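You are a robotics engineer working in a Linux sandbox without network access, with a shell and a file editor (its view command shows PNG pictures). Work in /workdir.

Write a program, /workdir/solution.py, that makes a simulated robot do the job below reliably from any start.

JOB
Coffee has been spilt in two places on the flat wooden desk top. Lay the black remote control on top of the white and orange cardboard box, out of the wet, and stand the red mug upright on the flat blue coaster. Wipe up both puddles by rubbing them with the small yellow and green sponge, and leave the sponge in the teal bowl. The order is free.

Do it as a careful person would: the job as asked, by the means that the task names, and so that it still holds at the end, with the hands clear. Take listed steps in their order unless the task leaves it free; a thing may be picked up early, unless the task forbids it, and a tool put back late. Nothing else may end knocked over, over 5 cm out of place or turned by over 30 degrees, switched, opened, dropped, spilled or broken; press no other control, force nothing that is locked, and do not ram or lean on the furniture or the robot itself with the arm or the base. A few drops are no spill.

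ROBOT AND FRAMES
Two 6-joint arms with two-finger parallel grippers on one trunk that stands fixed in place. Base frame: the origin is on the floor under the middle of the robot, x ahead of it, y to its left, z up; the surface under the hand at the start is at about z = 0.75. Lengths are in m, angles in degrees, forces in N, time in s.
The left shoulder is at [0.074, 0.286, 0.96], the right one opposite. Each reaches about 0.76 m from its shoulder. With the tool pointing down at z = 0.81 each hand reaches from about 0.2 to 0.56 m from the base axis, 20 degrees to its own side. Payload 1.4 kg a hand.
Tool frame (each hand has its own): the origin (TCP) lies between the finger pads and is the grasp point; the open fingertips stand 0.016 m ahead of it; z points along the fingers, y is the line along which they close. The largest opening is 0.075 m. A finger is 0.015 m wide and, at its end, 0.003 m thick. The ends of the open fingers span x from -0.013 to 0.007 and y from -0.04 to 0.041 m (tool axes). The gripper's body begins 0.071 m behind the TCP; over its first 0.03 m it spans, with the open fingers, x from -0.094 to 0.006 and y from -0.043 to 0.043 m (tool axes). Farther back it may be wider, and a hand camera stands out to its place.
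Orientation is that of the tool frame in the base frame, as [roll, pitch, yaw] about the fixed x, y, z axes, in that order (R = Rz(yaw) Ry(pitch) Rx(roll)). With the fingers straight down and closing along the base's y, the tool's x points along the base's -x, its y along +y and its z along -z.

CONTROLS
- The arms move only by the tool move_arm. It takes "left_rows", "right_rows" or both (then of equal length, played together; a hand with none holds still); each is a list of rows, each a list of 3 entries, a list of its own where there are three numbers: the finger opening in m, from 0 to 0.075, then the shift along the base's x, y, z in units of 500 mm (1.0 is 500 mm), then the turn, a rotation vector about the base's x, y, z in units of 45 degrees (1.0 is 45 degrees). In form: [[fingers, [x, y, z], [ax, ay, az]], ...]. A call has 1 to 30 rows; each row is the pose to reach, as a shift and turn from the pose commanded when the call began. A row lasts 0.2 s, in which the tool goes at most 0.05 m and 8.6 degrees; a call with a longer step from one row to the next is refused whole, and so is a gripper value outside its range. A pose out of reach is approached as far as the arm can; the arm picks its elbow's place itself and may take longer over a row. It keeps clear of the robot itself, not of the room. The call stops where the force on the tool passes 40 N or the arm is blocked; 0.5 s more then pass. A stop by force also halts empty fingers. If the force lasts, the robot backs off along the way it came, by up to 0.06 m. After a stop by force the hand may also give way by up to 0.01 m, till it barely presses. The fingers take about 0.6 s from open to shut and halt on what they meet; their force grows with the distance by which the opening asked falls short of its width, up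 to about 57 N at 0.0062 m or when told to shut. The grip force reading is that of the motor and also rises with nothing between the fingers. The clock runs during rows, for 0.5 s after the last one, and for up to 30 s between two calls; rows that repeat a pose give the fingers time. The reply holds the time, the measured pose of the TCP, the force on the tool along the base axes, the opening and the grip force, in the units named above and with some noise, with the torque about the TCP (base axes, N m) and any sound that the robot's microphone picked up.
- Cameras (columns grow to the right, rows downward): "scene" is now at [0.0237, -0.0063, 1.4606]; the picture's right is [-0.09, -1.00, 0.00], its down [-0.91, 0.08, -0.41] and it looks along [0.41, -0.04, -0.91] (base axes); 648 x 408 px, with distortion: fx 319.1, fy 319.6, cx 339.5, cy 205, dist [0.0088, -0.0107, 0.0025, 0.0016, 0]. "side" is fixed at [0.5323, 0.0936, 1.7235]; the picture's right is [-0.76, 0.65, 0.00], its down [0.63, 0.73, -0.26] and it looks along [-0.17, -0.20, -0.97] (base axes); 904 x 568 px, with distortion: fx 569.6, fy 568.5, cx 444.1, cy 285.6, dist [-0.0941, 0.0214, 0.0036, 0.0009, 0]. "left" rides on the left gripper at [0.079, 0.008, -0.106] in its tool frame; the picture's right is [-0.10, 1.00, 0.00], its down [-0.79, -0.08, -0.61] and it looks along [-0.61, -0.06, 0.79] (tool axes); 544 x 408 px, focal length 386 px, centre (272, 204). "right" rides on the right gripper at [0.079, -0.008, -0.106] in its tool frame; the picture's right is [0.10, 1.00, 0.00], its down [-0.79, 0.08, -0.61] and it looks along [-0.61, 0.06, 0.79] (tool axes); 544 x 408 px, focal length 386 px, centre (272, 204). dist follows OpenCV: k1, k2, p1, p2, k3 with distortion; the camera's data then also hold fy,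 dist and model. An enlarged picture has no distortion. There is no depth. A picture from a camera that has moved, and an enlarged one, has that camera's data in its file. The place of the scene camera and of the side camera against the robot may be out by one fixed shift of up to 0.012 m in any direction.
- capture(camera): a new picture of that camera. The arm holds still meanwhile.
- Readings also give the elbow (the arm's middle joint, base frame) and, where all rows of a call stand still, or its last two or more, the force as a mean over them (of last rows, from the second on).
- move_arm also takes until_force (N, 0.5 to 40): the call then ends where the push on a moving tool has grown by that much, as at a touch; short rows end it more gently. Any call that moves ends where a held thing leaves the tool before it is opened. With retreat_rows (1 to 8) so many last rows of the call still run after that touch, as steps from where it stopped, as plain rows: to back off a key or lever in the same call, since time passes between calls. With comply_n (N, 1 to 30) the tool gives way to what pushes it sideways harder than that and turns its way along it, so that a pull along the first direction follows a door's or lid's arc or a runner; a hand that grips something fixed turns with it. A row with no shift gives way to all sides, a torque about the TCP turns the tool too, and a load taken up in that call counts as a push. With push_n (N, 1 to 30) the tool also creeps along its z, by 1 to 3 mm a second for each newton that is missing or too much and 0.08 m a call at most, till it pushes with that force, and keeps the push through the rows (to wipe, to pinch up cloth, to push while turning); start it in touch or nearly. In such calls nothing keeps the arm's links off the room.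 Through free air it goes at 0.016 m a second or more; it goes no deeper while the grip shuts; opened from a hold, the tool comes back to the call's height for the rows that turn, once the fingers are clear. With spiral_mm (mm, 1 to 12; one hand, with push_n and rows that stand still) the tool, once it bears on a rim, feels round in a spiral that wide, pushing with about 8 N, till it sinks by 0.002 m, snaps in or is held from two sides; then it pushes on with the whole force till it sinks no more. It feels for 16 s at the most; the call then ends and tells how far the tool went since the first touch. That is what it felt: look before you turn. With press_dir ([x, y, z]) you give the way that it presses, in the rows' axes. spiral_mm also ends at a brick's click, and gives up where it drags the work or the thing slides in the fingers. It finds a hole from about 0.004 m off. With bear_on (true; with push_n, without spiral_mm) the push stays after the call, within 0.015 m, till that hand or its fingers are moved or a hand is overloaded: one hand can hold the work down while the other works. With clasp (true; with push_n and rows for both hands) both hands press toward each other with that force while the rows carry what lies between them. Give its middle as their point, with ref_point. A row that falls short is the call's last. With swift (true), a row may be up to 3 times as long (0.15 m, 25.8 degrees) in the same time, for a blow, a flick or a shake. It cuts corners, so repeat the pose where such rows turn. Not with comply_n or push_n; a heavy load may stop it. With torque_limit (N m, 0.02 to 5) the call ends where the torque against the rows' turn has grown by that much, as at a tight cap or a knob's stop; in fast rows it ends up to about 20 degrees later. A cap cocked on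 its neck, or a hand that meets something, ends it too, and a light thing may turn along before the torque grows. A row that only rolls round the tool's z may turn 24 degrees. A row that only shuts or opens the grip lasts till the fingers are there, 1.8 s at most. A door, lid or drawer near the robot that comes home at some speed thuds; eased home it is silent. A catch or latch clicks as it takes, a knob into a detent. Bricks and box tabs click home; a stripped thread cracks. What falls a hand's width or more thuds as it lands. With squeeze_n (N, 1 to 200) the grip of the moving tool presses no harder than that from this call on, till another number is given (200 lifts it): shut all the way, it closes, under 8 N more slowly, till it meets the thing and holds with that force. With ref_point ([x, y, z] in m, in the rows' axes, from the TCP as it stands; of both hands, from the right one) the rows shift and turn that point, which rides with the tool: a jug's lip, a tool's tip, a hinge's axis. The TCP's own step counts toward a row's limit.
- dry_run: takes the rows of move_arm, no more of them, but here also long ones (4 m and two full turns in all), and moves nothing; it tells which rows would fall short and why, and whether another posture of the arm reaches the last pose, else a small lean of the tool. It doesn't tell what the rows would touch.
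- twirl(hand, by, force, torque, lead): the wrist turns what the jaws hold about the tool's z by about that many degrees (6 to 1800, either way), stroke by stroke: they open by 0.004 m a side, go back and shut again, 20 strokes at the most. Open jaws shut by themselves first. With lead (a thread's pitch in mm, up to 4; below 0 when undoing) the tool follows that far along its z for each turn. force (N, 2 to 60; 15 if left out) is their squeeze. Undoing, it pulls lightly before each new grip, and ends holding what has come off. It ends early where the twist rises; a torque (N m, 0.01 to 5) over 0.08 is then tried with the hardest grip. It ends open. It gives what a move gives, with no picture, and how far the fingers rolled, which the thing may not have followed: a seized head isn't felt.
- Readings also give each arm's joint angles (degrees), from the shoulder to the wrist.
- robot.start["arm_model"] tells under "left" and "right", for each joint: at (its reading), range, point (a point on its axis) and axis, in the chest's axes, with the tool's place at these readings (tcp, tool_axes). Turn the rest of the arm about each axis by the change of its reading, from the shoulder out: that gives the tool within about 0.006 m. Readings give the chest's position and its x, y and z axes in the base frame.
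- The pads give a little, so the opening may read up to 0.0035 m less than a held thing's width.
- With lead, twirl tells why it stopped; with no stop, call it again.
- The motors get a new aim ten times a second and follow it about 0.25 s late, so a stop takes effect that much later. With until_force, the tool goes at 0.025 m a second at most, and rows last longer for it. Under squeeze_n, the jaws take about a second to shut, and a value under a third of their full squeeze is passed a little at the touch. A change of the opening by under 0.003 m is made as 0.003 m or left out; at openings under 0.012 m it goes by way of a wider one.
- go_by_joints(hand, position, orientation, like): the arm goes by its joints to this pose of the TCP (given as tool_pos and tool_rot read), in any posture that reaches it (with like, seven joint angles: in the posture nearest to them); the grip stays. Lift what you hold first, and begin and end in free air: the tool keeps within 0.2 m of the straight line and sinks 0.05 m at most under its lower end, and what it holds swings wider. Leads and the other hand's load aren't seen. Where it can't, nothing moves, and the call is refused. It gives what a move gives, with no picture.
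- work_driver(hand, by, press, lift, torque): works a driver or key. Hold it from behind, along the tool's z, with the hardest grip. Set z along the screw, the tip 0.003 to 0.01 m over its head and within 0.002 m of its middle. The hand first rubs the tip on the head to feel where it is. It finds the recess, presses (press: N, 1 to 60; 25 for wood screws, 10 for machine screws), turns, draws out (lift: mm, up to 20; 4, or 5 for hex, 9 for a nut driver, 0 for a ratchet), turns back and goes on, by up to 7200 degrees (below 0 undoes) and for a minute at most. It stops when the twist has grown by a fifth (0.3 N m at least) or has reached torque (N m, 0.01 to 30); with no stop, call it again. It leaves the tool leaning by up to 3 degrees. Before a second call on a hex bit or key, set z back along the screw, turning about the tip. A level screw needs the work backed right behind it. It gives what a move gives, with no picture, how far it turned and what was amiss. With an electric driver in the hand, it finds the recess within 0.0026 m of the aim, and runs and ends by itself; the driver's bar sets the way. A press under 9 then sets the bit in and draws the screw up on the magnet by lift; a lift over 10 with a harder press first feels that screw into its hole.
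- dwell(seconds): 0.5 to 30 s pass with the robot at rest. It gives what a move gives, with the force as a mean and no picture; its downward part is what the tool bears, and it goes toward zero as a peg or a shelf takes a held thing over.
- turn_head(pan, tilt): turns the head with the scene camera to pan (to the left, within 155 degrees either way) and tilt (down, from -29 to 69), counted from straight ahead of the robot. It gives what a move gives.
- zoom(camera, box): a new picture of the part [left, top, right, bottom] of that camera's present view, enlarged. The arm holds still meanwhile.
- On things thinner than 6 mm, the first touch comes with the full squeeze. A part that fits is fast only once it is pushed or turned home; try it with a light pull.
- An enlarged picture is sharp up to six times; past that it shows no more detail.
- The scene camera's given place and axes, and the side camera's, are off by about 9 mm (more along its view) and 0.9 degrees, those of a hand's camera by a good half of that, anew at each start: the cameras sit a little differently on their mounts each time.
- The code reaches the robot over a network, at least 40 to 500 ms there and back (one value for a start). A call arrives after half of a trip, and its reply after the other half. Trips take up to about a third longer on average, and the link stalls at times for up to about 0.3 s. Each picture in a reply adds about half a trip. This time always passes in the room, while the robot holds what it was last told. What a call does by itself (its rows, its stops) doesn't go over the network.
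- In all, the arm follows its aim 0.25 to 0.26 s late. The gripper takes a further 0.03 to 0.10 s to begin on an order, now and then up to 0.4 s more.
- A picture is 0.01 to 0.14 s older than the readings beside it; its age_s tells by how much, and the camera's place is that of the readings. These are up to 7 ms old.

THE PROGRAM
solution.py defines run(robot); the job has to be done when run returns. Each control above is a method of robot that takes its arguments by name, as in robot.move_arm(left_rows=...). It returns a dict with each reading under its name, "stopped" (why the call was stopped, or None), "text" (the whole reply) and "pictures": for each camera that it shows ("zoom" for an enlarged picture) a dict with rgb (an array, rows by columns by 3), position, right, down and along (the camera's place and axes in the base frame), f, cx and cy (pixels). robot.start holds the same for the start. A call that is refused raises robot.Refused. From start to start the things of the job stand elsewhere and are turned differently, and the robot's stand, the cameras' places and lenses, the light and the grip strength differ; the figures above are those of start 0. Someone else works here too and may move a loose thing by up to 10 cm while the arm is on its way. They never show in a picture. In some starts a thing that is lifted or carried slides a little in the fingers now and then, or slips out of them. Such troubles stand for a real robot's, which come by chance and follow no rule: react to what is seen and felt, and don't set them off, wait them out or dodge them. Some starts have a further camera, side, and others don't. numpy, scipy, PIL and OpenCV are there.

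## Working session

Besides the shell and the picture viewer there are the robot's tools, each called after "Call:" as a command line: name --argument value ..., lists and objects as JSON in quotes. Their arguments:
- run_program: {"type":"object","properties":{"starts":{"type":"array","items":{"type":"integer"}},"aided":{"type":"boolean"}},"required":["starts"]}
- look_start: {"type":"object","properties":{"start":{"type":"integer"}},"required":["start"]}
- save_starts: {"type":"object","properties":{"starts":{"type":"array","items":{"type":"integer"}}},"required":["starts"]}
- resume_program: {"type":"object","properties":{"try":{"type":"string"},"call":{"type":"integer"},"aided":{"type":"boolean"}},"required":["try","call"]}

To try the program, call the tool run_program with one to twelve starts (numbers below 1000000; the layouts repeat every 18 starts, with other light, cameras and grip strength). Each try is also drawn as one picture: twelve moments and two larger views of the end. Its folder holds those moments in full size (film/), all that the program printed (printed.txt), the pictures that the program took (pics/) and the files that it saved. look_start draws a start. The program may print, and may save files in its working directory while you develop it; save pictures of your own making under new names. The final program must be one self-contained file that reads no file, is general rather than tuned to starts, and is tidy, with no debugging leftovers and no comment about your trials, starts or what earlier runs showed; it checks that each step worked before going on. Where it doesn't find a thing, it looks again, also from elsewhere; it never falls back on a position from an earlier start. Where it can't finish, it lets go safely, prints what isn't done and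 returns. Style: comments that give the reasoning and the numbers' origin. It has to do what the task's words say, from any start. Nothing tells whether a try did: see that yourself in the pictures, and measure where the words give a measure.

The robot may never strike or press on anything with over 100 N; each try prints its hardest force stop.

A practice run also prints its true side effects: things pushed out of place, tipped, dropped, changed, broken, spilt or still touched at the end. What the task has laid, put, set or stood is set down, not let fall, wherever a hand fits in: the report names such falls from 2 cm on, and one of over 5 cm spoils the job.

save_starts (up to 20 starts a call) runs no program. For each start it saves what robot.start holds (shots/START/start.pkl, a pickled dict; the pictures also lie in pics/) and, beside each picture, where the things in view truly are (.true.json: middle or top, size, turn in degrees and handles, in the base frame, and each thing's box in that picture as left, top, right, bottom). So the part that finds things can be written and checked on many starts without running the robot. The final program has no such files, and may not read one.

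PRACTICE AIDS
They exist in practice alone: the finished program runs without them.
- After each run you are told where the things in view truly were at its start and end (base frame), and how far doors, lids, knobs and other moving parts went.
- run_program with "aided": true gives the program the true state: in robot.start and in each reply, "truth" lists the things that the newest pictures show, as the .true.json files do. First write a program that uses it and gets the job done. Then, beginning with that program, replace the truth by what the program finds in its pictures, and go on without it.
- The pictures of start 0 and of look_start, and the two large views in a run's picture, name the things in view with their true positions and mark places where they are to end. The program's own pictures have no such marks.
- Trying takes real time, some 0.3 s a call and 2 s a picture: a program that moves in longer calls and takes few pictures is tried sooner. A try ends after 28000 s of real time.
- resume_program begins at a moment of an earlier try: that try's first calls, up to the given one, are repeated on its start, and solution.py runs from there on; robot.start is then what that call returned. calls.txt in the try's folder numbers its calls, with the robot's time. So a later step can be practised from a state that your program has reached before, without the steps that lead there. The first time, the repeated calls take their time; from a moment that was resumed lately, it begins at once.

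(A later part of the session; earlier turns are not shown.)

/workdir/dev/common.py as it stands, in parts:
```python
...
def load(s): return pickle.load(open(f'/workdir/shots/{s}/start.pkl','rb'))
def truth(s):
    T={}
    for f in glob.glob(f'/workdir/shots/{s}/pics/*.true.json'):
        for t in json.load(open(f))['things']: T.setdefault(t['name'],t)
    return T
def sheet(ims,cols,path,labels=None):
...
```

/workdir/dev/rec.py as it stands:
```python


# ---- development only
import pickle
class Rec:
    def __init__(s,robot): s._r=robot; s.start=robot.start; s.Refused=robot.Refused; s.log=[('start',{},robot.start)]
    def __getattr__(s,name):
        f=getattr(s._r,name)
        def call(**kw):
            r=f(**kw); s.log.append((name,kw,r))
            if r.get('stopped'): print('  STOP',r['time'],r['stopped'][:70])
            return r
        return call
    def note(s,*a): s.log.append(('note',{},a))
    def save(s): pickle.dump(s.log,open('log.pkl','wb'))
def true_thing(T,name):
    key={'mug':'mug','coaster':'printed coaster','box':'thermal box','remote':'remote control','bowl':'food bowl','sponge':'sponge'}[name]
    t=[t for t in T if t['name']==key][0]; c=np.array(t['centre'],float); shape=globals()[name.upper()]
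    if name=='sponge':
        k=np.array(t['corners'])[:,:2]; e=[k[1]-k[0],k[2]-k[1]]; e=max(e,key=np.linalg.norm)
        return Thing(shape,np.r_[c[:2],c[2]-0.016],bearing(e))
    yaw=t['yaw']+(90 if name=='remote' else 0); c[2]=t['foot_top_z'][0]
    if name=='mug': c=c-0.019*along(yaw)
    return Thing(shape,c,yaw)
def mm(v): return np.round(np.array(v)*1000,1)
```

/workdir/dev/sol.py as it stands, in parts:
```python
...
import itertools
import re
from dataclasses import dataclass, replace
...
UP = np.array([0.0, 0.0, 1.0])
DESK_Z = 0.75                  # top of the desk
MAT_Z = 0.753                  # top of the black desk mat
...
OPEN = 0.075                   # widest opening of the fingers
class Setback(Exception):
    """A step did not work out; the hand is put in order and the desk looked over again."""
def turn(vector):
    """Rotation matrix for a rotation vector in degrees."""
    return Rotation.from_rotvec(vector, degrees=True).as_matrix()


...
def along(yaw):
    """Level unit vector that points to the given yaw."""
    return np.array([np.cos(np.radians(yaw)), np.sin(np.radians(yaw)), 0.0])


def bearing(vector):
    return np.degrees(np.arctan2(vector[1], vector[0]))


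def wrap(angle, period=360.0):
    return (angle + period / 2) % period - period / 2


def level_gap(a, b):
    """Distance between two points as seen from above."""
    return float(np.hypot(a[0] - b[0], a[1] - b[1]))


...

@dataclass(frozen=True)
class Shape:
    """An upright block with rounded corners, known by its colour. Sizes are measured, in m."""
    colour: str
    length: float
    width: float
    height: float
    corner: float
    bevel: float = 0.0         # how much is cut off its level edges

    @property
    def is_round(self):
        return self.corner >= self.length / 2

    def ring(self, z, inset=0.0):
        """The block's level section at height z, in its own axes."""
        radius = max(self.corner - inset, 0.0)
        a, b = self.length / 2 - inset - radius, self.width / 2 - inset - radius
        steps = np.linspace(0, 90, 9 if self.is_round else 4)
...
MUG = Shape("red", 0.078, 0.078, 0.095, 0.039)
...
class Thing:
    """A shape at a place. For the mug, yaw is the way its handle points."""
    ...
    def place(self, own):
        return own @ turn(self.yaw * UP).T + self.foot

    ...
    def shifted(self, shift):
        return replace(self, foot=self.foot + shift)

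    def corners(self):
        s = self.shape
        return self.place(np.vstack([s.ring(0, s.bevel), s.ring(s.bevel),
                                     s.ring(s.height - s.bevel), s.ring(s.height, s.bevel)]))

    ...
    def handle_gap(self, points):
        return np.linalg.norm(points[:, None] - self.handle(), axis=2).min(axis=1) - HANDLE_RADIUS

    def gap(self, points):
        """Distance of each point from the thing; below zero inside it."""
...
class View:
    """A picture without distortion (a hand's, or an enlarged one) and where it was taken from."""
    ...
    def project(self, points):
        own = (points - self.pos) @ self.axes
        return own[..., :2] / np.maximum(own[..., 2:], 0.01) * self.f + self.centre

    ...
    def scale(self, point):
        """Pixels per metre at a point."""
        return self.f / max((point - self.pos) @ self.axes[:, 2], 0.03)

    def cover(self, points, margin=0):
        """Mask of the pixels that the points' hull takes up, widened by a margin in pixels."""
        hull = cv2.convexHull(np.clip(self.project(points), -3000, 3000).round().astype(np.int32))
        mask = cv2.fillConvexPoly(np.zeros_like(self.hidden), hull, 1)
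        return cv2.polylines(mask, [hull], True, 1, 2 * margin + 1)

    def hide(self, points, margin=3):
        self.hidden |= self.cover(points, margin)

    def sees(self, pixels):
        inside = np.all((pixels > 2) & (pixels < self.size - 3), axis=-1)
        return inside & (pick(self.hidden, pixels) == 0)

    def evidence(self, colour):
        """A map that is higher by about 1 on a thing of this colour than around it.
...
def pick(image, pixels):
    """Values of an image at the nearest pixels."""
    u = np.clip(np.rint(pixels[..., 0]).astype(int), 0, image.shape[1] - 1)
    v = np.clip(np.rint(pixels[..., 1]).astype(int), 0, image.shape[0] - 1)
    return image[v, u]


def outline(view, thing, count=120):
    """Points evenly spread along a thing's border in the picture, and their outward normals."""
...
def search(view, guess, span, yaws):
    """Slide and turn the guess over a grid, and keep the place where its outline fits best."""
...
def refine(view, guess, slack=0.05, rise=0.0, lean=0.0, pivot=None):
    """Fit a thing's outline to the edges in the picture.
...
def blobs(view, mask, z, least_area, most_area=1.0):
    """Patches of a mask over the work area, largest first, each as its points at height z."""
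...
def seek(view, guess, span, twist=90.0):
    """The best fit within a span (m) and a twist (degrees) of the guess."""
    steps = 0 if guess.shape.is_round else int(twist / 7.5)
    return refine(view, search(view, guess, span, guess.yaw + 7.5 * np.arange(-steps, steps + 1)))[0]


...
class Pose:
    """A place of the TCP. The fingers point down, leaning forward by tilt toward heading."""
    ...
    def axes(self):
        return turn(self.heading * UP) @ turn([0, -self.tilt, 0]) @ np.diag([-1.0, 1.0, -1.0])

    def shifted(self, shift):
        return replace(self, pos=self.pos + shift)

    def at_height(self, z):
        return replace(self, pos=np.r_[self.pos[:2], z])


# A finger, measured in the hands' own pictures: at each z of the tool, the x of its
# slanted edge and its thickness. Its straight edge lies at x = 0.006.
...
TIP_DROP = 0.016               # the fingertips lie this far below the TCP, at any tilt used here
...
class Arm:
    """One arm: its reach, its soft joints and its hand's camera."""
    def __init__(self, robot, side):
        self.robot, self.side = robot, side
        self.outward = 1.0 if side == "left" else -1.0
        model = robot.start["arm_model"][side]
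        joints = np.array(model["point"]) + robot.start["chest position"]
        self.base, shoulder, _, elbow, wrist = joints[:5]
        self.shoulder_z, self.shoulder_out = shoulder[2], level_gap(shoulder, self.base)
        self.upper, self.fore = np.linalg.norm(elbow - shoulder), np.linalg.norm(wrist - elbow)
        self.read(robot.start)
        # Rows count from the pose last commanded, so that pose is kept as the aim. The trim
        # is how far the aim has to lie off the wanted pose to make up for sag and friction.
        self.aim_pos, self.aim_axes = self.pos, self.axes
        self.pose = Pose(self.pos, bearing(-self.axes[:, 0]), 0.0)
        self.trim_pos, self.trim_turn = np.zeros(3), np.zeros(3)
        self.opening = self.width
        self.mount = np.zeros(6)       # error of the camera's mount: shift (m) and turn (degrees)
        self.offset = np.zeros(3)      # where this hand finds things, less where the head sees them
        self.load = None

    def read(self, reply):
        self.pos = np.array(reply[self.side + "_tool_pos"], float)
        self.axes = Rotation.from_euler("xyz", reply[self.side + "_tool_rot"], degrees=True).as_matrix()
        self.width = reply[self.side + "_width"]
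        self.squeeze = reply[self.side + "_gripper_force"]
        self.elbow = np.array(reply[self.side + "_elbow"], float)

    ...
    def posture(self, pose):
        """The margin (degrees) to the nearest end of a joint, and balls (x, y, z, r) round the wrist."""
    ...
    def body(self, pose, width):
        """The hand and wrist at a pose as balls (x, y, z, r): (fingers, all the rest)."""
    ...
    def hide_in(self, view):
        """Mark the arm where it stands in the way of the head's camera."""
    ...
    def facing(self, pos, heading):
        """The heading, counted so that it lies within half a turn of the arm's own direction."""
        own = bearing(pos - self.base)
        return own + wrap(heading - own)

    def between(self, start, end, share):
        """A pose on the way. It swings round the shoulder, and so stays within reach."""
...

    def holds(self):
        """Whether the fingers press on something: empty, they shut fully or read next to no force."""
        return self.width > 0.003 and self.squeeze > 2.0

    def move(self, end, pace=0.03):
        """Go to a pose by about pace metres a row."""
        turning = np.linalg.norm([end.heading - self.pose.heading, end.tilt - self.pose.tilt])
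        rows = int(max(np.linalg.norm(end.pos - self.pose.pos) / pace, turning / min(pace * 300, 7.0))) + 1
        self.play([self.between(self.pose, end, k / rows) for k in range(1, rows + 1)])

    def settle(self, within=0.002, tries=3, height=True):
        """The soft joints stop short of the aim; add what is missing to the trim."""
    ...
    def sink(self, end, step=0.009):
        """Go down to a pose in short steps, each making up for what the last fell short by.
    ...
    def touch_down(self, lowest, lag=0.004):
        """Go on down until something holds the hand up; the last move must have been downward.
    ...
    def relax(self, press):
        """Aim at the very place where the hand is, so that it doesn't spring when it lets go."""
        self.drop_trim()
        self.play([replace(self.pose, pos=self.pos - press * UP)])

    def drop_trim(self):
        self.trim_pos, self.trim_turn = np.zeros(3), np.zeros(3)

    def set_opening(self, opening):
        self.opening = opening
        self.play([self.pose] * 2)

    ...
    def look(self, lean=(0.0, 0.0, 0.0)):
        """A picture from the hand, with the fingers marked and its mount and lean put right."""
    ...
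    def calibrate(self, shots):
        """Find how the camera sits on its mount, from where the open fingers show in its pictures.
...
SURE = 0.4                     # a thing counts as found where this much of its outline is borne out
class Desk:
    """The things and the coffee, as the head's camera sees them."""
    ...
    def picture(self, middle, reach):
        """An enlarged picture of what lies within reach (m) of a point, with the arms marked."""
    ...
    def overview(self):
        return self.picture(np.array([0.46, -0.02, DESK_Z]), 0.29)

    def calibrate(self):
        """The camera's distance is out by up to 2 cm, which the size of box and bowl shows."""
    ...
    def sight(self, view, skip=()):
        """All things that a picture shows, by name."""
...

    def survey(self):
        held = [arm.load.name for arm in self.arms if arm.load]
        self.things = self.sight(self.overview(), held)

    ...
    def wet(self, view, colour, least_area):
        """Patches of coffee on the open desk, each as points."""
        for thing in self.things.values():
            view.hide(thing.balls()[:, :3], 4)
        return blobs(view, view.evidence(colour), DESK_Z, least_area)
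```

View /workdir/dev/a.png

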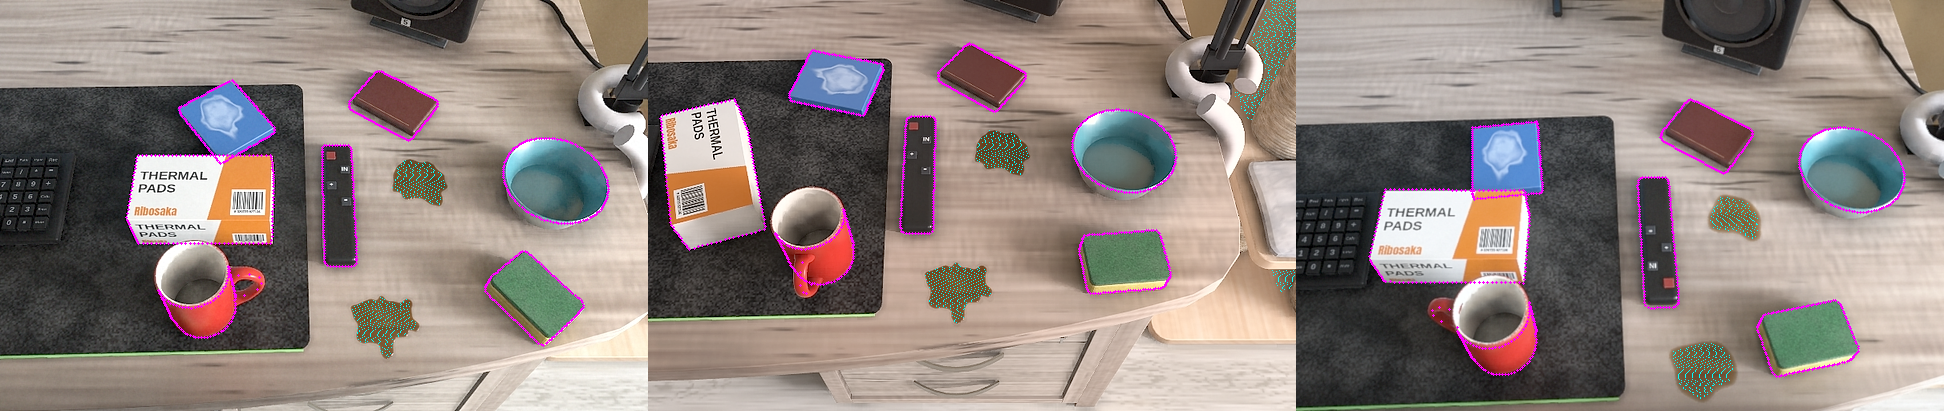

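```bash
cd /workdir; python3 - <<'E'
s=open('src/d_desk.py').read()
a=s.index("    def survey(self):")
s=s[:a]+'''    def survey(self, view=None):
        """Look the desk over. What doesn't show keeps its last place; returns the names of what does."""
        found = self.sight(view or self.overview(), [arm.load.name for arm in self.arms if arm.load])
        self.things.update(found)
        return set(found)

    def has_moved(self, name):
        """Whether a new picture shows a thing gone from its place. While hidden it is taken to stay."""
        was = self.things[name]
        view = self.picture(was.foot, 0.14)
        for arm in self.arms:
            if arm.load:
                view.hide(arm.carried().shifted(-arm.offset).balls()[:, :3], 15)
        if name == "coaster":
            for other in {"box", "mug"} & set(self.things):
                view.hide(self.things[other].corners())
        if view.sees(view.project(outline(view, was)[0])).mean() < 0.3:
            return False
        fit = refine(view, was)[0]
        return fit.support < 0.3 or level_gap(fit.foot, was.foot) > 0.008

    def bare(self, view):
        """The picture with all things marked, so that only the open desk is left."""
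        for thing in self.things.values():
            view.hide(thing.balls()[:, :3], 4)
        return view

    def find_puddles(self):
        """The two patches of coffee colour that have pale wood all round them."""
        view = self.bare(self.overview())
        rated = []
        for patch in blobs(view, view.evidence("coffee"), DESK_Z, 4e-4, 0.015):
            ring = view.project(patch.mean(axis=0) + (np.ptp(patch, axis=0).max() / 2 + 0.012)
                                * np.array([along(yaw) for yaw in range(0, 360, 10)]))
            wood = view.sees(ring) & (pick(view.sat, ring) < 0.4) & (pick(view.val, ring) > 0.3)
            if wood.mean() > 0.5:
                rated.append((wood.mean() * len(patch), patch))
        self.puddles = [patch for _, patch in sorted(rated, key=lambda entry: -entry[0])[:2]]

    def still_wet(self, puddle):
        """The points round a puddle's place that show coffee, down to a thin film."""
        middle = puddle.mean(axis=0)
        view = self.bare(self.picture(middle, 0.09))
        near = view.cover(puddle, int(0.03 * view.scale(middle))) > 0
        patches = blobs(view, view.evidence("coffee") * near, DESK_Z, 8e-6)
        return np.vstack(patches + [np.zeros((0, 3))])
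'''
open('src/d_desk.py','w').write(s)

s=open('src/c_arm.py').read()
s=s.replace('''# A finger, measured''','''@dataclass(frozen=True)
class Hold:
    """How a thing sits in the fingers."""
    name: str
    shape: Shape
    foot: np.ndarray           # from the TCP: ahead along the heading, to the left, up
    yaw: float                 # from the heading
    tilt: float
    opening: float             # of the fingers before taking it and after letting go

    def thing_at(self, pose):
        return Thing(self.shape, pose.pos + turn(pose.heading * UP) @ self.foot, pose.heading + self.yaw)

    def pose_for(self, foot, heading):
        return Pose(foot - turn(heading * UP) @ self.foot, heading, self.tilt)


# A finger, measured''')
s=s.replace('''    def holds(self):''','''    def carried(self):
        """The held thing, where the readings put it."""
        return self.load.thing_at(replace(self.pose, pos=self.pos))

    def holds(self):''')
s=s.replace("        self.load = None\n","        self.load = None               # the Hold of what it has taken up\n        self.taken_from = None\n")
open('src/c_arm.py','w').write(s)
E
cat > src/e_plan.py <<'E'


# ------------------------------------------------------------------------------ finding room

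# The robot's own black platform ends at x = 0.15 and stands up to 0.12 m above the desk.
PLATFORM = Thing(Shape("", 0.60, 0.96, 0.12, 0.001), np.array([-0.15, 0.0, DESK_Z]))

# Where a hand looks from before it takes a thing: how far behind and above its grasp. The first
# place shows the thing whole, at the second the fingertips are still over a centimetre above it.
LOOKS = {"mug": ((0.04, 0.055), (0.0, 0.040)),
         "remote": ((0.09, 0.090), (0.0, 0.035)),
         "sponge": ((0.04, 0.080), (0.0, 0.036))}


def holds_for(name, thing):
    """The ways to take a thing, each with what speaks against it (0 is best)."""
    shape = thing.shape
    if name == "mug":
        # It is wider than the fingers open, so they pinch its wall just under the rim. The coaster
        # is only reached with the hand leaning far forward, which also keeps the wrist under the
        # microphone. Held by its left wall, the mug stays in view of the head.
        return [(Hold(name, shape, np.array([-0.003, -side * 0.037, 0.010 - shape.height]), yaw, tilt, 0.05),
                 (50 - tilt) / 100 + 0.3 * (side < 0))
                for side in (1, -1) for tilt in (50, 42, 34) for yaw in range(0, 360, 10)]
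    # Across the middle. The fingertips stay 3 mm off the desk at the remote, and 9 mm at the
    # sponge, which is pressed down later. At a tilt of 25 the hand's camera sees best.
    depth = TIP_DROP + (0.003 if name == "remote" else shape.height - 0.023)
    return [(Hold(name, shape, -depth * UP, yaw, tilt, OPEN), abs(tilt - 25) / 100)
            for yaw in (0, 180) for tilt in range(5, 45, 5)]


class Planner:
    """Rates poses of one arm among the things as they now stand, all in that arm's own readings."""

    def __init__(self, arm, desk, without=()):
        self.arm = arm
        without = set(without) | ({arm.load.name} if arm.load else set())
        self.obstacles = [PLATFORM] + [thing.shifted(arm.offset) for name, thing in desk.things.items()
                                       if name not in without]

    def room(self, pose, width, hold=None):
        """Least distance of the hand, and of what it holds, from the obstacles."""
        balls = np.vstack(self.arm.body(pose, width) + ((hold.thing_at(pose).balls(),) if hold else ()))
        return min((thing.gap(balls[:, :3]) - balls[:, 3]).min() for thing in self.obstacles)

    def rate(self, pose, width, hold=None):
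        """1 with 25 mm of room and 15 degrees to spare in every joint; under 0 it can't be done."""
        reach = self.arm.posture(pose)[0] / 15
        return reach if reach < 0 else min(reach, self.room(pose, width, hold) / 0.025, 1.0)

    def grasp_pose(self, hold, thing):
        return hold.pose_for(thing.foot, self.arm.facing(thing.foot, thing.yaw - hold.yaw))

    def rate_grasp(self, hold, thing):
        pose = self.grasp_pose(hold, thing)
        rating = self.rate(pose, hold.opening)
        if rating > 0 and thing.shape is MUG:
            rating = min(rating, thing.handle_gap(self.arm.body(pose, hold.opening)[0][:, :3]).min() / 0.02)
        return rating

    def look_pose(self, grasp, back, up, width):
        """A pose behind and above a grasp, less far behind where there is no room for it."""
        poses = [grasp.shifted(up * UP - share * back * along(grasp.heading)) for share in (1, 0.7, 0.4, 0)]
        return next((pose for pose in poses if self.rate(pose, width) > 0.5), poses[-1])

    def best_place(self, hold, foot, yaw=None):
        """The best pose to set a held thing down at a place, lying along yaw if given: (rating, pose)."""
        own = bearing(foot - self.arm.base)
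        if yaw is None:
            headings = [(own + off, abs(off + 5) / 300) for off in range(-65, 60, 10)]
        else:
            headings = [(self.arm.facing(foot, yaw + end + off - hold.yaw), abs(off) / 40)
                        for end in (0, 180) for off in (0, -10, 10, -20, 20, -30, 30)]
        best = (-np.inf, None)
        for heading, against in headings:
            pose = hold.pose_for(foot, heading)
            rating = min(self.rate(pose, hold.opening, hold), self.arm.posture(pose.shifted(0.06 * UP))[0] / 8)
            if rating > 0 and rating - against > best[0]:
                best = (rating - against, pose)
        return best

    def way_to(self, end, margin):
        """Poses that lead to the end: straight where there is room, else over at the lowest clear height."""
        arm, start = self.arm, self.arm.pose
        for level in np.arange(min(start.pos[2], end.pos[2]), 1.02, 0.005):
            a, b = start.at_height(max(level, start.pos[2])), end.at_height(max(level, end.pos[2]))
            if all(self.room(arm.between(a, b, share), arm.width, arm.load) > margin
                   for share in np.linspace(0, 1, 17)):
                break
        return [a] * bool(level > start.pos[2]) + [b] + [end] * bool(level > end.pos[2])

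    def strokes(self, hold, wet):
        """Poses for rubbing a wet patch: from side to side, working back toward the robot.

        Pushed ahead, the sponge digs in, as the wrist gives way downward; sideways it slides.
        It trails the aim by up to 15 mm, so its middle is sent right to the patch's sides.
        """
        middle = (wet.min(axis=0) + wet.max(axis=0)) / 2
        best = (-np.inf, None)
        for off in range(-60, 61, 15):
            heading = bearing(middle - self.arm.base) + off
            frame = turn(heading * UP)
            own = (wet - middle) @ frame
            low, high = own.min(axis=0), own.max(axis=0)
            ahead = (low[0] + high[0]) / 2 + max((high[0] - low[0]) / 2 - 0.025, 0.008) * np.linspace(1, -1, 7)
            sides = (low[1] + high[1]) / 2 + max((high[1] - low[1]) / 2 + 0.005, 0.028) * (-1.0) ** np.arange(7)
            poses, cut = [], 0.0
            for spot in np.c_[ahead, sides, np.zeros(7)] @ frame.T:
                # A stroke is cut short where it would come within 1 cm of something.
                for share in np.linspace(1, 0, 11):
                    pose = hold.pose_for(middle + share * spot, heading)
                    if self.rate(pose, self.arm.width, hold) > 0.4:
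                        break
                poses.append(pose)
                cut += 1 - share
            rating = min(self.rate(pose, self.arm.width, hold) for pose in poses) - cut - abs(off) / 200
            if rating > best[0]:
                best = (rating, poses)
        return best[1]
E
cat > src/f_job.py <<'E'


# ------------------------------------------------------------------------------ the job

SPONGE_SQUEEZE = 0.62          # share of its width that the sponge is squeezed to: about 8 N


class Job:
    def __init__(self, robot):
        self.left, self.right = self.arms = [Arm(robot, side) for side in ("left", "right")]
        for arm in self.arms:
            shots = [(View(robot.start["pictures"][arm.side]), arm.pos, arm.axes)]
            arm.move(self.parked(arm), 0.045)
            arm.calibrate(shots + [(arm.take(), arm.pos, arm.axes)])
        self.desk = Desk(robot, self.arms)
        self.desk.calibrate()
        self.seen = set()
        self.dry = False

    @staticmethod
    def parked(arm):
        """High up at its own side, where it is out of the head's view."""
        return Pose(np.array([0.24, 0.43 * arm.outward, 1.0]), 30 * arm.outward, 0.0)

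    def planner(self, arm, *without):
        return Planner(arm, self.desk, without)

    def travel(self, arm, end):
        """Go to a pose clear of everything. A load goes gently and as low as it can."""
        if not arm.load:
            arm.drop_trim()
        for pose in self.planner(arm).way_to(end, 0.014 if arm.load else 0.02):
            arm.move(pose, 0.02 if arm.load else 0.035)
            self.check_load(arm)

    def check_load(self, arm):
        if arm.load and not arm.holds():
            raise Setback(f"the {arm.load.name} has slipped out of the fingers")

    # -- taking and setting down

    def choose_hold(self, arm, name, rate_goal):
        """The hold that suits both the grasp and what has to be done with the thing afterwards."""
        thing = self.desk.things[name].shifted(arm.offset)
        planner = self.planner(arm, name)
        rated = [(planner.rate_grasp(hold, thing), against, hold) for hold, against in holds_for(name, thing)]
        best, best_rating = None, -np.inf
        for grasp, against, hold in sorted(rated, key=lambda entry: entry[1] - entry[0]):
            if grasp > 0 and grasp - against > best_rating:
                rating = min(grasp, rate_goal(hold)) - against
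                if rating > best_rating:
                    best, best_rating = hold, rating
        if best is None:
            raise Setback(f"there is no way to take the {name} where it has to go")
        return best

    def take(self, arm, hold):
        """Close in on a thing by the hand's camera, grip it and lift it."""
        name = hold.name
        planner = self.planner(arm, name)
        thing = self.desk.things[name].shifted(arm.offset)
        level = thing.foot[2]
        far, near = LOOKS[name]
        arm.opening = hold.opening
        self.travel(arm, self.planner(arm).look_pose(planner.grasp_pose(hold, thing), *far, hold.opening))
        if self.desk.has_moved(name):
            raise Setback(f"the {name} has been moved")
        view = arm.look()
        thing, lean = refine(view, search(view, thing, 0.036, [thing.yaw]), rise=0.005, lean=3.0, pivot=arm.pos)
        if thing.support < SURE:
            raise Setback(f"the {arm.side} hand doesn't find the {name}")
        arm.move(planner.look_pose(planner.grasp_pose(hold, thing), *near, hold.opening), 0.015)
        arm.trim_pos = (arm.pose.pos - arm.pos) * (1, 1, 0.5)
        # From so near only part of the thing shows, so the first look's findings are kept to.
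        thing = refine(arm.look(lean), thing, slack=0.004, rise=0.002, lean=0.7, pivot=arm.pos)[0]
        if thing.support < SURE or abs(thing.foot[2] - level) > 0.012:
            raise Setback(f"the {name} isn't under the fingers")
        arm.offset = (thing.foot - self.desk.things[name].foot) * (1, 1, 0)
        arm.sink(planner.grasp_pose(hold, thing))
        arm.set_opening(SPONGE_SQUEEZE * thing.shape.width if name == "sponge" else 0.0)
        # The fingers read about 8 mm on the mug's wall and 42 mm on the remote.
        if not arm.holds() or abs(arm.width - {"mug": 0.008, "remote": 0.042}.get(name, arm.opening)) > 0.006:
            raise Setback(f"the fingers didn't close properly on the {name}")
        arm.load, arm.taken_from = hold, self.desk.things.pop(name)
        arm.drop_trim()
        arm.move(arm.pose.shifted(0.045 * UP), 0.012)
        arm.settle(0.004, 1)       # the mug's weight pulls the hand 2 cm down and 4 degrees round
        self.check_load(arm)

    def miss(self, arm, goal):
        """How far the held thing has to go to be over a point, with both seen in one picture."""
        view = self.desk.picture(goal + 0.04 * UP, 0.14)
        fit = seek(view, arm.carried().shifted(-arm.offset), 0.028, 15.0)
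        return (goal - fit.foot) * (1, 1, 0) if fit.support > SURE else np.zeros(3)

    def set_on(self, arm, name, rise, lengthwise=False):
        """Set the held thing on the middle of another, whose bearing face is rise above its foot."""
        for _ in range(3):
            base = self.desk.things[name]
            goal = base.foot + rise * UP
            down = self.planner(arm, name).best_place(arm.load, goal + arm.offset, base.yaw if lengthwise else None)[1]
            if down is None:
                raise Setback(f"the {name} is out of reach")
            self.travel(arm, down.shifted((base.top - goal[2] + 0.045) * UP))
            if not self.desk.has_moved(name):
                break
            if name not in self.desk.survey():
                raise Setback(f"the {name} has been moved")
        else:
            raise Setback(f"the {name} doesn't stay put")
        by_sight = arm.load.name != "sponge"       # squeezed, the sponge loses its shape
        for height in (0.028, 0.012):
            spot = arm.pos + self.miss(arm, goal) if by_sight else down.pos
            arm.trim_pos = arm.trim_pos + (arm.pose.pos - arm.pos) * (1, 1, 0.5)
            arm.move(replace(down, pos=spot).at_height(down.pos[2] + height), 0.01)
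            self.check_load(arm)
        self.land(arm, down.pos[2])
        self.let_go(arm)

    def land(self, arm, height):
        """Lower the held thing until it is felt to bear, near the height where it should."""
        if not arm.touch_down(height - 0.012):
            raise Setback(f"nothing bears the {arm.load.name}")
        self.check_load(arm)
        arm.relax(0.004)

    def let_go(self, arm):
        self.desk.things[arm.load.name] = arm.carried().shifted(-arm.offset)
        arm.set_opening(arm.load.opening)
        arm.load = None
        arm.move(arm.pose.shifted(0.065 * UP), 0.015)

    def put_aside(self, arm):
        """Set the held thing down on the free place nearest to where it was taken."""
        self.desk.survey()
        planner = self.planner(arm)
        grid = np.arange(-0.12, 0.121, 0.02)
        home = np.r_[arm.taken_from.foot[:2], MAT_Z] + arm.offset
        for shift in sorted((np.array([x, y, 0.0]) for x in grid if x > -0.03 for y in grid), key=np.linalg.norm):
            rating, down = planner.best_place(arm.load, home + shift)
            if rating > 0.3:
                self.travel(arm, down.shifted(0.035 * UP))
                arm.move(down.shifted(0.012 * UP), 0.01)
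                self.land(arm, down.pos[2])
                self.let_go(arm)
                return
        raise Setback(f"there is no free place for the {arm.load.name}")

    def clear_away(self, arm):
        """Bring a hand from wherever it is back to its side, empty."""
        if arm.load and not arm.holds():
            arm.load = None
        if arm.load:
            arm.move(arm.pose.shifted(0.04 * UP), 0.015)
            self.put_aside(arm)
        parked = self.parked(arm)
        if np.linalg.norm(arm.pos - parked.pos) > 0.03:
            arm.drop_trim()
            if arm.opening < arm.width + 0.003 and arm.holds():
                arm.set_opening(min(arm.width + 0.035, OPEN))
            # At this height the hand passes over anything, even the mug on the box.
            arm.move(arm.pose.at_height(max(arm.pose.pos[2], 0.93)), 0.025)
            arm.opening = OPEN
            arm.move(parked, 0.04)

    # -- the steps

    def move_onto(self, name, base_name, lengthwise):
        arm, base = self.left, self.desk.things[base_name]
        goal = base.foot + base.shape.height * UP + arm.offset
        planner = self.planner(arm, name, base_name)
        self.take(arm, self.choose_hold(
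            arm, name, lambda hold: planner.best_place(hold, goal, base.yaw if lengthwise else None)[0]))
        self.set_on(arm, base_name, base.shape.height, lengthwise)

    def use_sponge(self):
        arm, desk = self.right, self.desk
        # The strokes reach up to 4 cm beyond a puddle's middle.
        places = [puddle.mean(axis=0) for puddle in desk.puddles]
        places = [place + 0.04 * along(bearing(place - arm.base)) for place in places]
        places.append(desk.things["bowl"].foot)
        planner = self.planner(arm, *desk.things)
        self.take(arm, self.choose_hold(
            arm, "sponge", lambda hold: min(planner.best_place(hold, place + arm.offset)[0] for place in places)))
        if not self.dry:
            self.wipe_up(arm)
        self.set_on(arm, "bowl", 0.006)

    def wipe_up(self, arm):
        """Rub wherever the head sees coffee, until it sees none."""
        # From here the hand hides neither the puddles nor the bowl.
        aside = arm.load.pose_for(np.array([0.33, -0.36, DESK_Z + 0.07]), -10.0)
        for _ in range(5):
            self.travel(arm, aside)
            self.desk.survey()
            patches = [patch for patch in map(self.desk.still_wet, self.desk.puddles) if len(patch)]
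            if not patches:
                self.dry = len(self.desk.puddles) == 2
                return
            for patch in patches:
                self.rub(arm, patch + arm.offset)

    def rub(self, arm, wet):
        poses = self.planner(arm).strokes(arm.load, wet)
        level = poses[0].pos[2]
        self.travel(arm, poses[0].shifted(0.035 * UP))
        arm.drop_trim()
        arm.move(poses[0].shifted(0.014 * UP), 0.01)
        # Any lower than this and the fingertips would catch on the wood.
        arm.touch_down(level - 0.005)
        level = arm.pose.pos[2]
        for pose in poses[1:]:
            arm.move(pose.at_height(level), 0.016)
            self.check_load(arm)
            if level_gap(arm.pos, pose.pos) > 0.028:       # it sticks: press less
                level += 0.003
        arm.move(replace(arm.pose, pos=arm.pos + 0.04 * UP), 0.015)

    # -- what is left to do

    def look_over(self):
        """Survey the desk, and look from elsewhere for what doesn't show."""
        desk, wanted = self.desk, {"mug", "coaster", "remote", "box", "sponge", "bowl"}
        self.seen = desk.survey()
        if not desk.puddles:
            desk.find_puddles()

    def undone(self):
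        """The steps that the latest survey shows not to be done: (words, things needed, action)."""
        things = self.desk.things

        def rests_on(name, base, within):
            return ({name, base} <= self.seen and level_gap(things[name].foot, things[base].foot) < within
                    and (base == "bowl" or things[name].foot[2] > things[base].top - 0.003))

        steps = []
        if not rests_on("mug", "coaster", 0.014):
            steps.append(("standing the mug on the coaster", {"mug", "coaster"},
                          lambda: self.move_onto("mug", "coaster", False)))
        if not rests_on("remote", "box", 0.025):
            steps.append(("laying the remote on the box", {"remote", "box"},
                          lambda: self.move_onto("remote", "box", True)))
        if not self.dry or not rests_on("sponge", "bowl", 0.035):
            steps.append(("leaving the sponge in the bowl" if self.dry else "wiping up the coffee",
                          {"sponge", "bowl"}, self.use_sponge))
        return steps

    def work(self):
        tries = Counter()
        while True:
            self.look_over()
            steps = [step for step in self.undone() if step[1] <= self.seen and tries[step[0]] < 3]
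            if not steps:
                return
            words, _, action = steps[0]
            tries[words] += 1
            try:
                action()
            except Setback as setback:
                print(f"While {words}: {setback}.")
            for arm in self.arms:
                self.clear_away(arm)


def run(robot):
    job = Job(robot)
    job.work()
    left = [words for words, _, _ in job.undone()]
    print("Not done: " + "; ".join(left) + "." if left else "All is done.")
E
sed -i 's/^import re$/import re\nfrom collections import Counter/' src/a_head.py
cat > dev/z_dev.py <<'E'


_run=run
def run(robot):
    robot=Rec(robot)
    try: _run(robot)
    finally: robot.save()
E
cat > dev/mk.sh <<'E'
#!/bin/bash
cd /workdir; bash dev/build.sh; cat dev/sol.py dev/rec.py dev/z_dev.py > solution.py; python3 -m py_compile solution.py; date
E
bash dev/build.sh; cd dev; cat > t7.py <<'E'
from common import *; import sol as S, time, types
names=('mug','coaster','box','remote','bowl','sponge')
OFF={0:(0,0),1:(-.05,.05),2:(0,.05),3:(0,.1),4:(0,0),5:(0,.1),6:(0,0),7:(-.05,.05),8:(0,0),9:(.05,.1),10:(0,.1),11:(-.05,.05),12:(0,.05),13:(.05,.05),14:(-.05,0),15:(.05,.05),16:(.05,.1),17:(0,0)}
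for s in range(18):
    d=load(s); T=truth(s); rob=types.SimpleNamespace(start=d)
    J=S.Job.__new__(S.Job); J.left,J.right=J.arms=[S.Arm(rob,k) for k in('left','right')]
    J.desk=types.SimpleNamespace(things={})
    for n in names:
        try: J.desk.things[n]=true_thing(S,T,n)
        except KeyError: pass
    off=np.r_[OFF[s],0]; th=J.desk.things
    th['wallet']=S.Thing(S.WALLET,np.array([.663,-.137,.75])+off,54)
    out=f'{s:2d} '; t0=time.time()
    for n,b,lw in(('mug','coaster',False),('remote','box',True)):
        if n not in th or b not in th: out+=f'| {n} ? '; continue
        base=th[b]; goal=base.foot+base.shape.height*S.UP; P=J.planner(J.left,n,b)
        try: h=J.choose_hold(J.left,n,lambda h:P.best_place(h,goal,base.yaw if lw else None)[0])
        except S.Setback as e: out+=f'| {n} NONE '; continue
        P2=J.planner(J.left,n); g=P2.grasp_pose(h,th[n]); r,dn=P.best_place(h,goal,base.yaw if lw else None)
        lk=J.planner(J.left).look_pose(g,*S.LOOKS[n][0],h.opening)
        out+=f'| {n} t{h.tilt} s{int(np.sign(-h.foot[1]))} h{g.heading:4.0f} r{P2.rate_grasp(h,th[n]):.2f} back{S.level_gap(lk.pos,g.pos):.2f} -> h{dn.heading:4.0f} r{r:.2f} m{J.left.posture(dn)[0]:.0f}'
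        th[n]=h.thing_at(dn)
    if 'sponge' in th and 'bowl' in th:
        arm=J.right; pud=[np.array(p)+off+.04*np.array([S.along(a) for a in range(0,360,20)]) for p in([.335,-.105,.75],[.53,-.16,.75])]
        places=[p.mean(0) for p in pud]; places=[p+.04*S.along(S.bearing(p-arm.base)) for p in places]+[th['bowl'].foot]
        P=J.planner(arm,*th)
        try:
            h=J.choose_hold(arm,'sponge',lambda h:min(P.best_place(h,p)[0] for p in places)); P2=J.planner(arm,'sponge'); g=P2.grasp_pose(h,th['sponge'])
            lk=J.planner(arm).look_pose(g,*S.LOOKS['sponge'][0],h.opening)
            out+=f'| sponge t{h.tilt} h{g.heading:4.0f} r{P2.rate_grasp(h,th["sponge"]):.2f} back{S.level_gap(lk.pos,g.pos):.2f}'
            arm.width=.04
            for p in pud:
                st=P2.strokes(h,p); out+=f' w{st[0].heading:3.0f}/{min(S.level_gap(a.pos,b.pos) for a,b in zip(st,st[1:])):.3f}'
            out+=f' aside{arm.posture(h.pose_for(np.array([0.33,-0.36,.82]),-10))[0]:.0f}'
        except S.Setback: out+='| sponge NONE'
    print(out,round(time.time()-t0,1))
E
python3 t7.py
```

```text
 0 | mug t50 s1 h  47 r1.00 back0.03 -> h -24 r1.00 m47| remote t25 s0 h  -0 r0.74 back0.09 -> h -90 r1.00 m40| sponge t25 h  39 r1.00 back0.04 w 35/0.090 w 17/0.090 aside34 0.5
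 1 | mug t50 s1 h -55 r0.90 back0.04 -> h -23 r1.00 m57| remote t25 s0 h   2 r1.00 back0.09 -> h -71 r1.00 m52| sponge t25 h  70 r1.00 back0.04 w 77/0.089 w  9/0.086 aside34 0.7
 2 | mug t50 s1 h  44 r1.00 back0.04 -> h -16 r1.00 m56| remote t25 s0 h   0 r1.00 back0.09 -> h -83 r1.00 m44| sponge t25 h  83 r1.00 back0.04 w 42/0.089 w  7/0.090 aside34 0.5
 3 | mug t50 s1 h -56 r1.00 back0.04 -> h -20 r1.00 m58| remote NONE | sponge t25 h  15 r1.00 back0.04 w 32/0.090 w -3/0.090 aside34 0.6
 4 | mug t50 s1 h  40 r1.00 back0.04 -> h -27 r1.00 m48| remote t30 s0 h   7 r1.00 back0.09 -> h  21 r1.00 m53| sponge t25 h  77 r1.00 back0.04 w 35/0.090 w 17/0.090 aside34 0.5
 5 | mug t50 s1 h -20 r1.00 back0.04 -> h -19 r1.00 m53| remote t25 s0 h  -0 r1.00 back0.09 -> h -90 r1.00 m30| sponge t25 h  80 r1.00 back0.04 w 47/0.090 w 12/0.090 aside34 0.5
 6 | mug t50 s1 h  10 r1.00 back0.04 -> h -21 r1.00 m62| remote t30 s0 h   2 r0.78 back0.09 -> h -80 r0.64 m50| sponge t25 h  90 r1.00 back0.04 w 35/0.090 w  2/0.089 aside34 0.5
 7 | mug t42 s1 h  47 r0.98 back0.04 -> h -16 r1.00 m63| remote t25 s0 h   7 r1.00 back0.09 -> h -90 r1.00 m45| sponge t10 h   7 r0.93 back0.04 w 62/0.089 w -6/0.072 aside49 0.7
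 8 | mug t50 s1 h -34 r1.00 back0.04 -> h -21 r1.00 m49| remote t25 s0 h  -0 r1.00 back0.09 -> h   5 r1.00 m48| sponge t25 h  90 r1.00 back0.04 w 35/0.090 w 17/0.090 aside34 0.5
 9 | mug t50 s1 h  47 r1.00 back0.04 -> h -16 r1.00 m22| remote t25 s0 h  -0 r1.00 back0.09 -> h  18 r1.00 m60| sponge t35 h  95 r1.00 back0.04 w 42/0.089 w -5/0.090 aside24 0.6
10 | mug t50 s1 h  57 r1.00 back0.03 -> h -13 r1.00 m55| remote t25 s0 h   0 r1.00 back0.09 -> h  84 r1.00 m20| sponge t25 h -20 r1.00 back0.04 w 47/0.090 w -3/0.090 aside34 0.5
11 | mug t50 s1 h  26 r1.00 back0.04 -> h -19 r1.00 m71| remote t35 s0 h   3 r0.32 back0.09 -> h  27 r1.00 m39| sponge t25 h  91 r1.00 back0.04 w 77/0.089 w  9/0.090 aside34 0.7
12 | mug t50 s1 h -41 r1.00 back0.04 -> h -22 r1.00 m47| remote t10 s0 h   0 r0.19 back0.09 -> h -84 r1.00 m31| sponge t25 h  -5 r1.00 back0.04 w 42/0.089 w -8/0.086 aside34 0.5
13 | mug t50 s1 h -90 r1.00 back0.04 -> h -21 r1.00 m22| remote NONE | sponge t30 h 110 r1.00 back0.04 w 37/0.090 w  5/0.085 aside29 0.7
14 | mug t50 s1 h-113 r0.85 back0.04 -> h -52 r0.90 m53| remote t25 s0 h   1 r1.00 back0.09 -> h -91 r1.00 m39| sponge t25 h 101 r1.00 back0.04 w 71/0.090 w 18/0.089 aside34 0.8
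15 | mug t50 s1 h -33 r0.99 back0.04 -> h -16 r1.00 m35| remote t25 s0 h   0 r0.70 back0.09 -> h -89 r1.00 m34| sponge t30 h  90 r1.00 back0.04 w 37/0.090 w  5/0.090 aside29 0.6
16 | mug t50 s1 h  53 r1.00 back0.04 -> h -12 r1.00 m29| remote t25 s0 h  -0 r1.00 back0.09 -> h  41 r1.00 m55| sponge t35 h  -5 r1.00 back0.04 w 42/0.089 w 10/0.090 aside24 0.6
17 | mug t50 s1 h  40 r1.00 back0.04 -> h -28 r1.00 m26| remote t25 s0 h  -0 r1.00 back0.09 -> h  32 r1.00 m57| sponge t25 h -77 r1.00 back0.04 w 35/0.090 w  2/0.085 aside34 0.5
```

```bash
cd /workdir/dev; cat > t8.py <<'E'
from common import *; import sol as S, types
for s in (0,3,6,11,12,13,15):
    d=load(s); T=truth(s); a=S.Arm(types.SimpleNamespace(start=d),'left')
    r=true_thing(S,T,'remote'); b=true_thing(S,T,'box')
    print(s,'remote',r.foot,round(r.yaw),'box',b.foot,round(b.yaw),'gap',b.gap(r.balls()[:,:3]).min().round(3))
    for w in (.075,.06):
        o=[]
        for t in (5,15,25,35):
            f,rest=a.body(S.Pose(r.foot+.019*S.UP,S.wrap(r.yaw,180),t),w); gf=b.gap(f[:,:3]); o.append((t,int(gf.min()*1000),int(gf.argmin()%32//4),int(1000*(b.gap(rest[:,:3])-rest[:,3]).min())))
        print('   ',w,o)
E
python3 t8.py
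```

```text
0 remote [ 0.49 -0.05  0.75] 0 box [0.48  0.12  0.753] -90 gap 0.065
    0.075 [(5, 19, 7, 53), (15, 18, 7, 50), (25, 18, 7, 46), (35, 18, 7, 42)]
    0.06 [(5, 26, 7, 53), (15, 26, 7, 50), (25, 25, 7, 46), (35, 25, 7, 42)]
3 remote [0.49 0.05 0.75] 0 box [0.482 0.183 0.753] 86 gap 0.025
    0.075 [(5, -4, 6, 35), (15, -6, 6, 32), (25, -5, 6, 26), (35, -6, 7, 18)]
    0.06 [(5, 0, 6, 35), (15, 1, 6, 32), (25, -1, 7, 26), (35, -6, 7, 18)]
6 remote [ 0.515 -0.05   0.75 ] 182 box [0.48  0.12  0.753] -90 gap 0.065
    0.075 [(5, 19, 7, 53), (15, 19, 7, 51), (25, 19, 7, 48), (35, 19, 7, 44)]
    0.06 [(5, 26, 7, 53), (15, 26, 7, 51), (25, 26, 7, 48), (35, 27, 7, 44)]
11 remote [0.579 0.008 0.75 ] 3 box [0.38  0.239 0.753] -153 gap 0.197
    0.075 [(5, 183, 7, 197), (15, 180, 7, 185), (25, 177, 7, 176), (35, 174, 7, 170)]
    0.06 [(5, 190, 7, 197), (15, 187, 7, 185), (25, 183, 7, 176), (35, 181, 7, 170)]
12 remote [0.49 0.   0.75] 0 box [0.494 0.156 0.753] -84 gap 0.047
    0.075 [(5, 5, 7, 42), (15, 3, 7, 38), (25, 0, 7, 34), (35, 0, 7, 32)]
    0.06 [(5, 11, 7, 42), (15, 9, 7, 38), (25, 8, 7, 34), (35, 7, 7, 32)]
13 remote [0.54 0.   0.75] 0 box [0.532 0.147 0.753] -80 gap 0.036
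    0.075 [(5, 5, 7, 38), (15, 2, 7, 34), (25, -1, 7, 27), (35, -6, 7, 23)]
    0.06 [(5, 5, 7, 38), (15, 2, 7, 34), (25, -1, 7, 27), (35, -2, 7, 23)]
15 remote [0.54 0.   0.75] 0 box [0.507 0.169 0.753] -89 gap 0.063
    0.075 [(5, 18, 7, 52), (15, 17, 7, 49), (25, 17, 7, 45), (35, 17, 7, 41)]
    0.06 [(5, 25, 7, 52), (15, 25, 7, 49), (25, 25, 7, 45), (35, 24, 7, 41)]
```

```bash
cd /workdir/dev; python3 -c "
from common import *; import sol as S, types
d=load(0); a=S.Arm(types.SimpleNamespace(start=d),'left')
L=pickle.load(open('/workdir/runs/004_start0/log.pkl','rb'))
ims=[]
for i in (7,9,11,18,20,23):
    tag,last,r=L[i]; a.read(last); v=S.View(r['pictures']['zoom']); v.pos=v.pos-.019*np.array([.53,0,-.85]); a.offset=np.array([.012,-.014,0])
    a.pose=S.Pose(a.pos,S.bearing(a.axes[:,1])-90,np.degrees(np.arccos(-a.axes[2,2])))
    a.hide_in(v); im=(255*(v.rgb/255.)**0.55).astype(np.uint8)
    c,_=cv2.findContours(v.hidden,cv2.RETR_LIST,cv2.CHAIN_APPROX_NONE); cv2.drawContours(im,c,-1,(0,255,255),1)
    for q in v.project(a.body(a.pose,a.width)[0][:,:3]-a.offset): cv2.circle(im,(int(q[0]),int(q[1])),1,(255,0,255),-1)
    ims.append(cv2.resize(im[:330,:420],None,fx=1.5,fy=1.5,interpolation=cv2.INTER_CUBIC))
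sheet(ims,3,'a.png')
"
```

```text
(no output)
```

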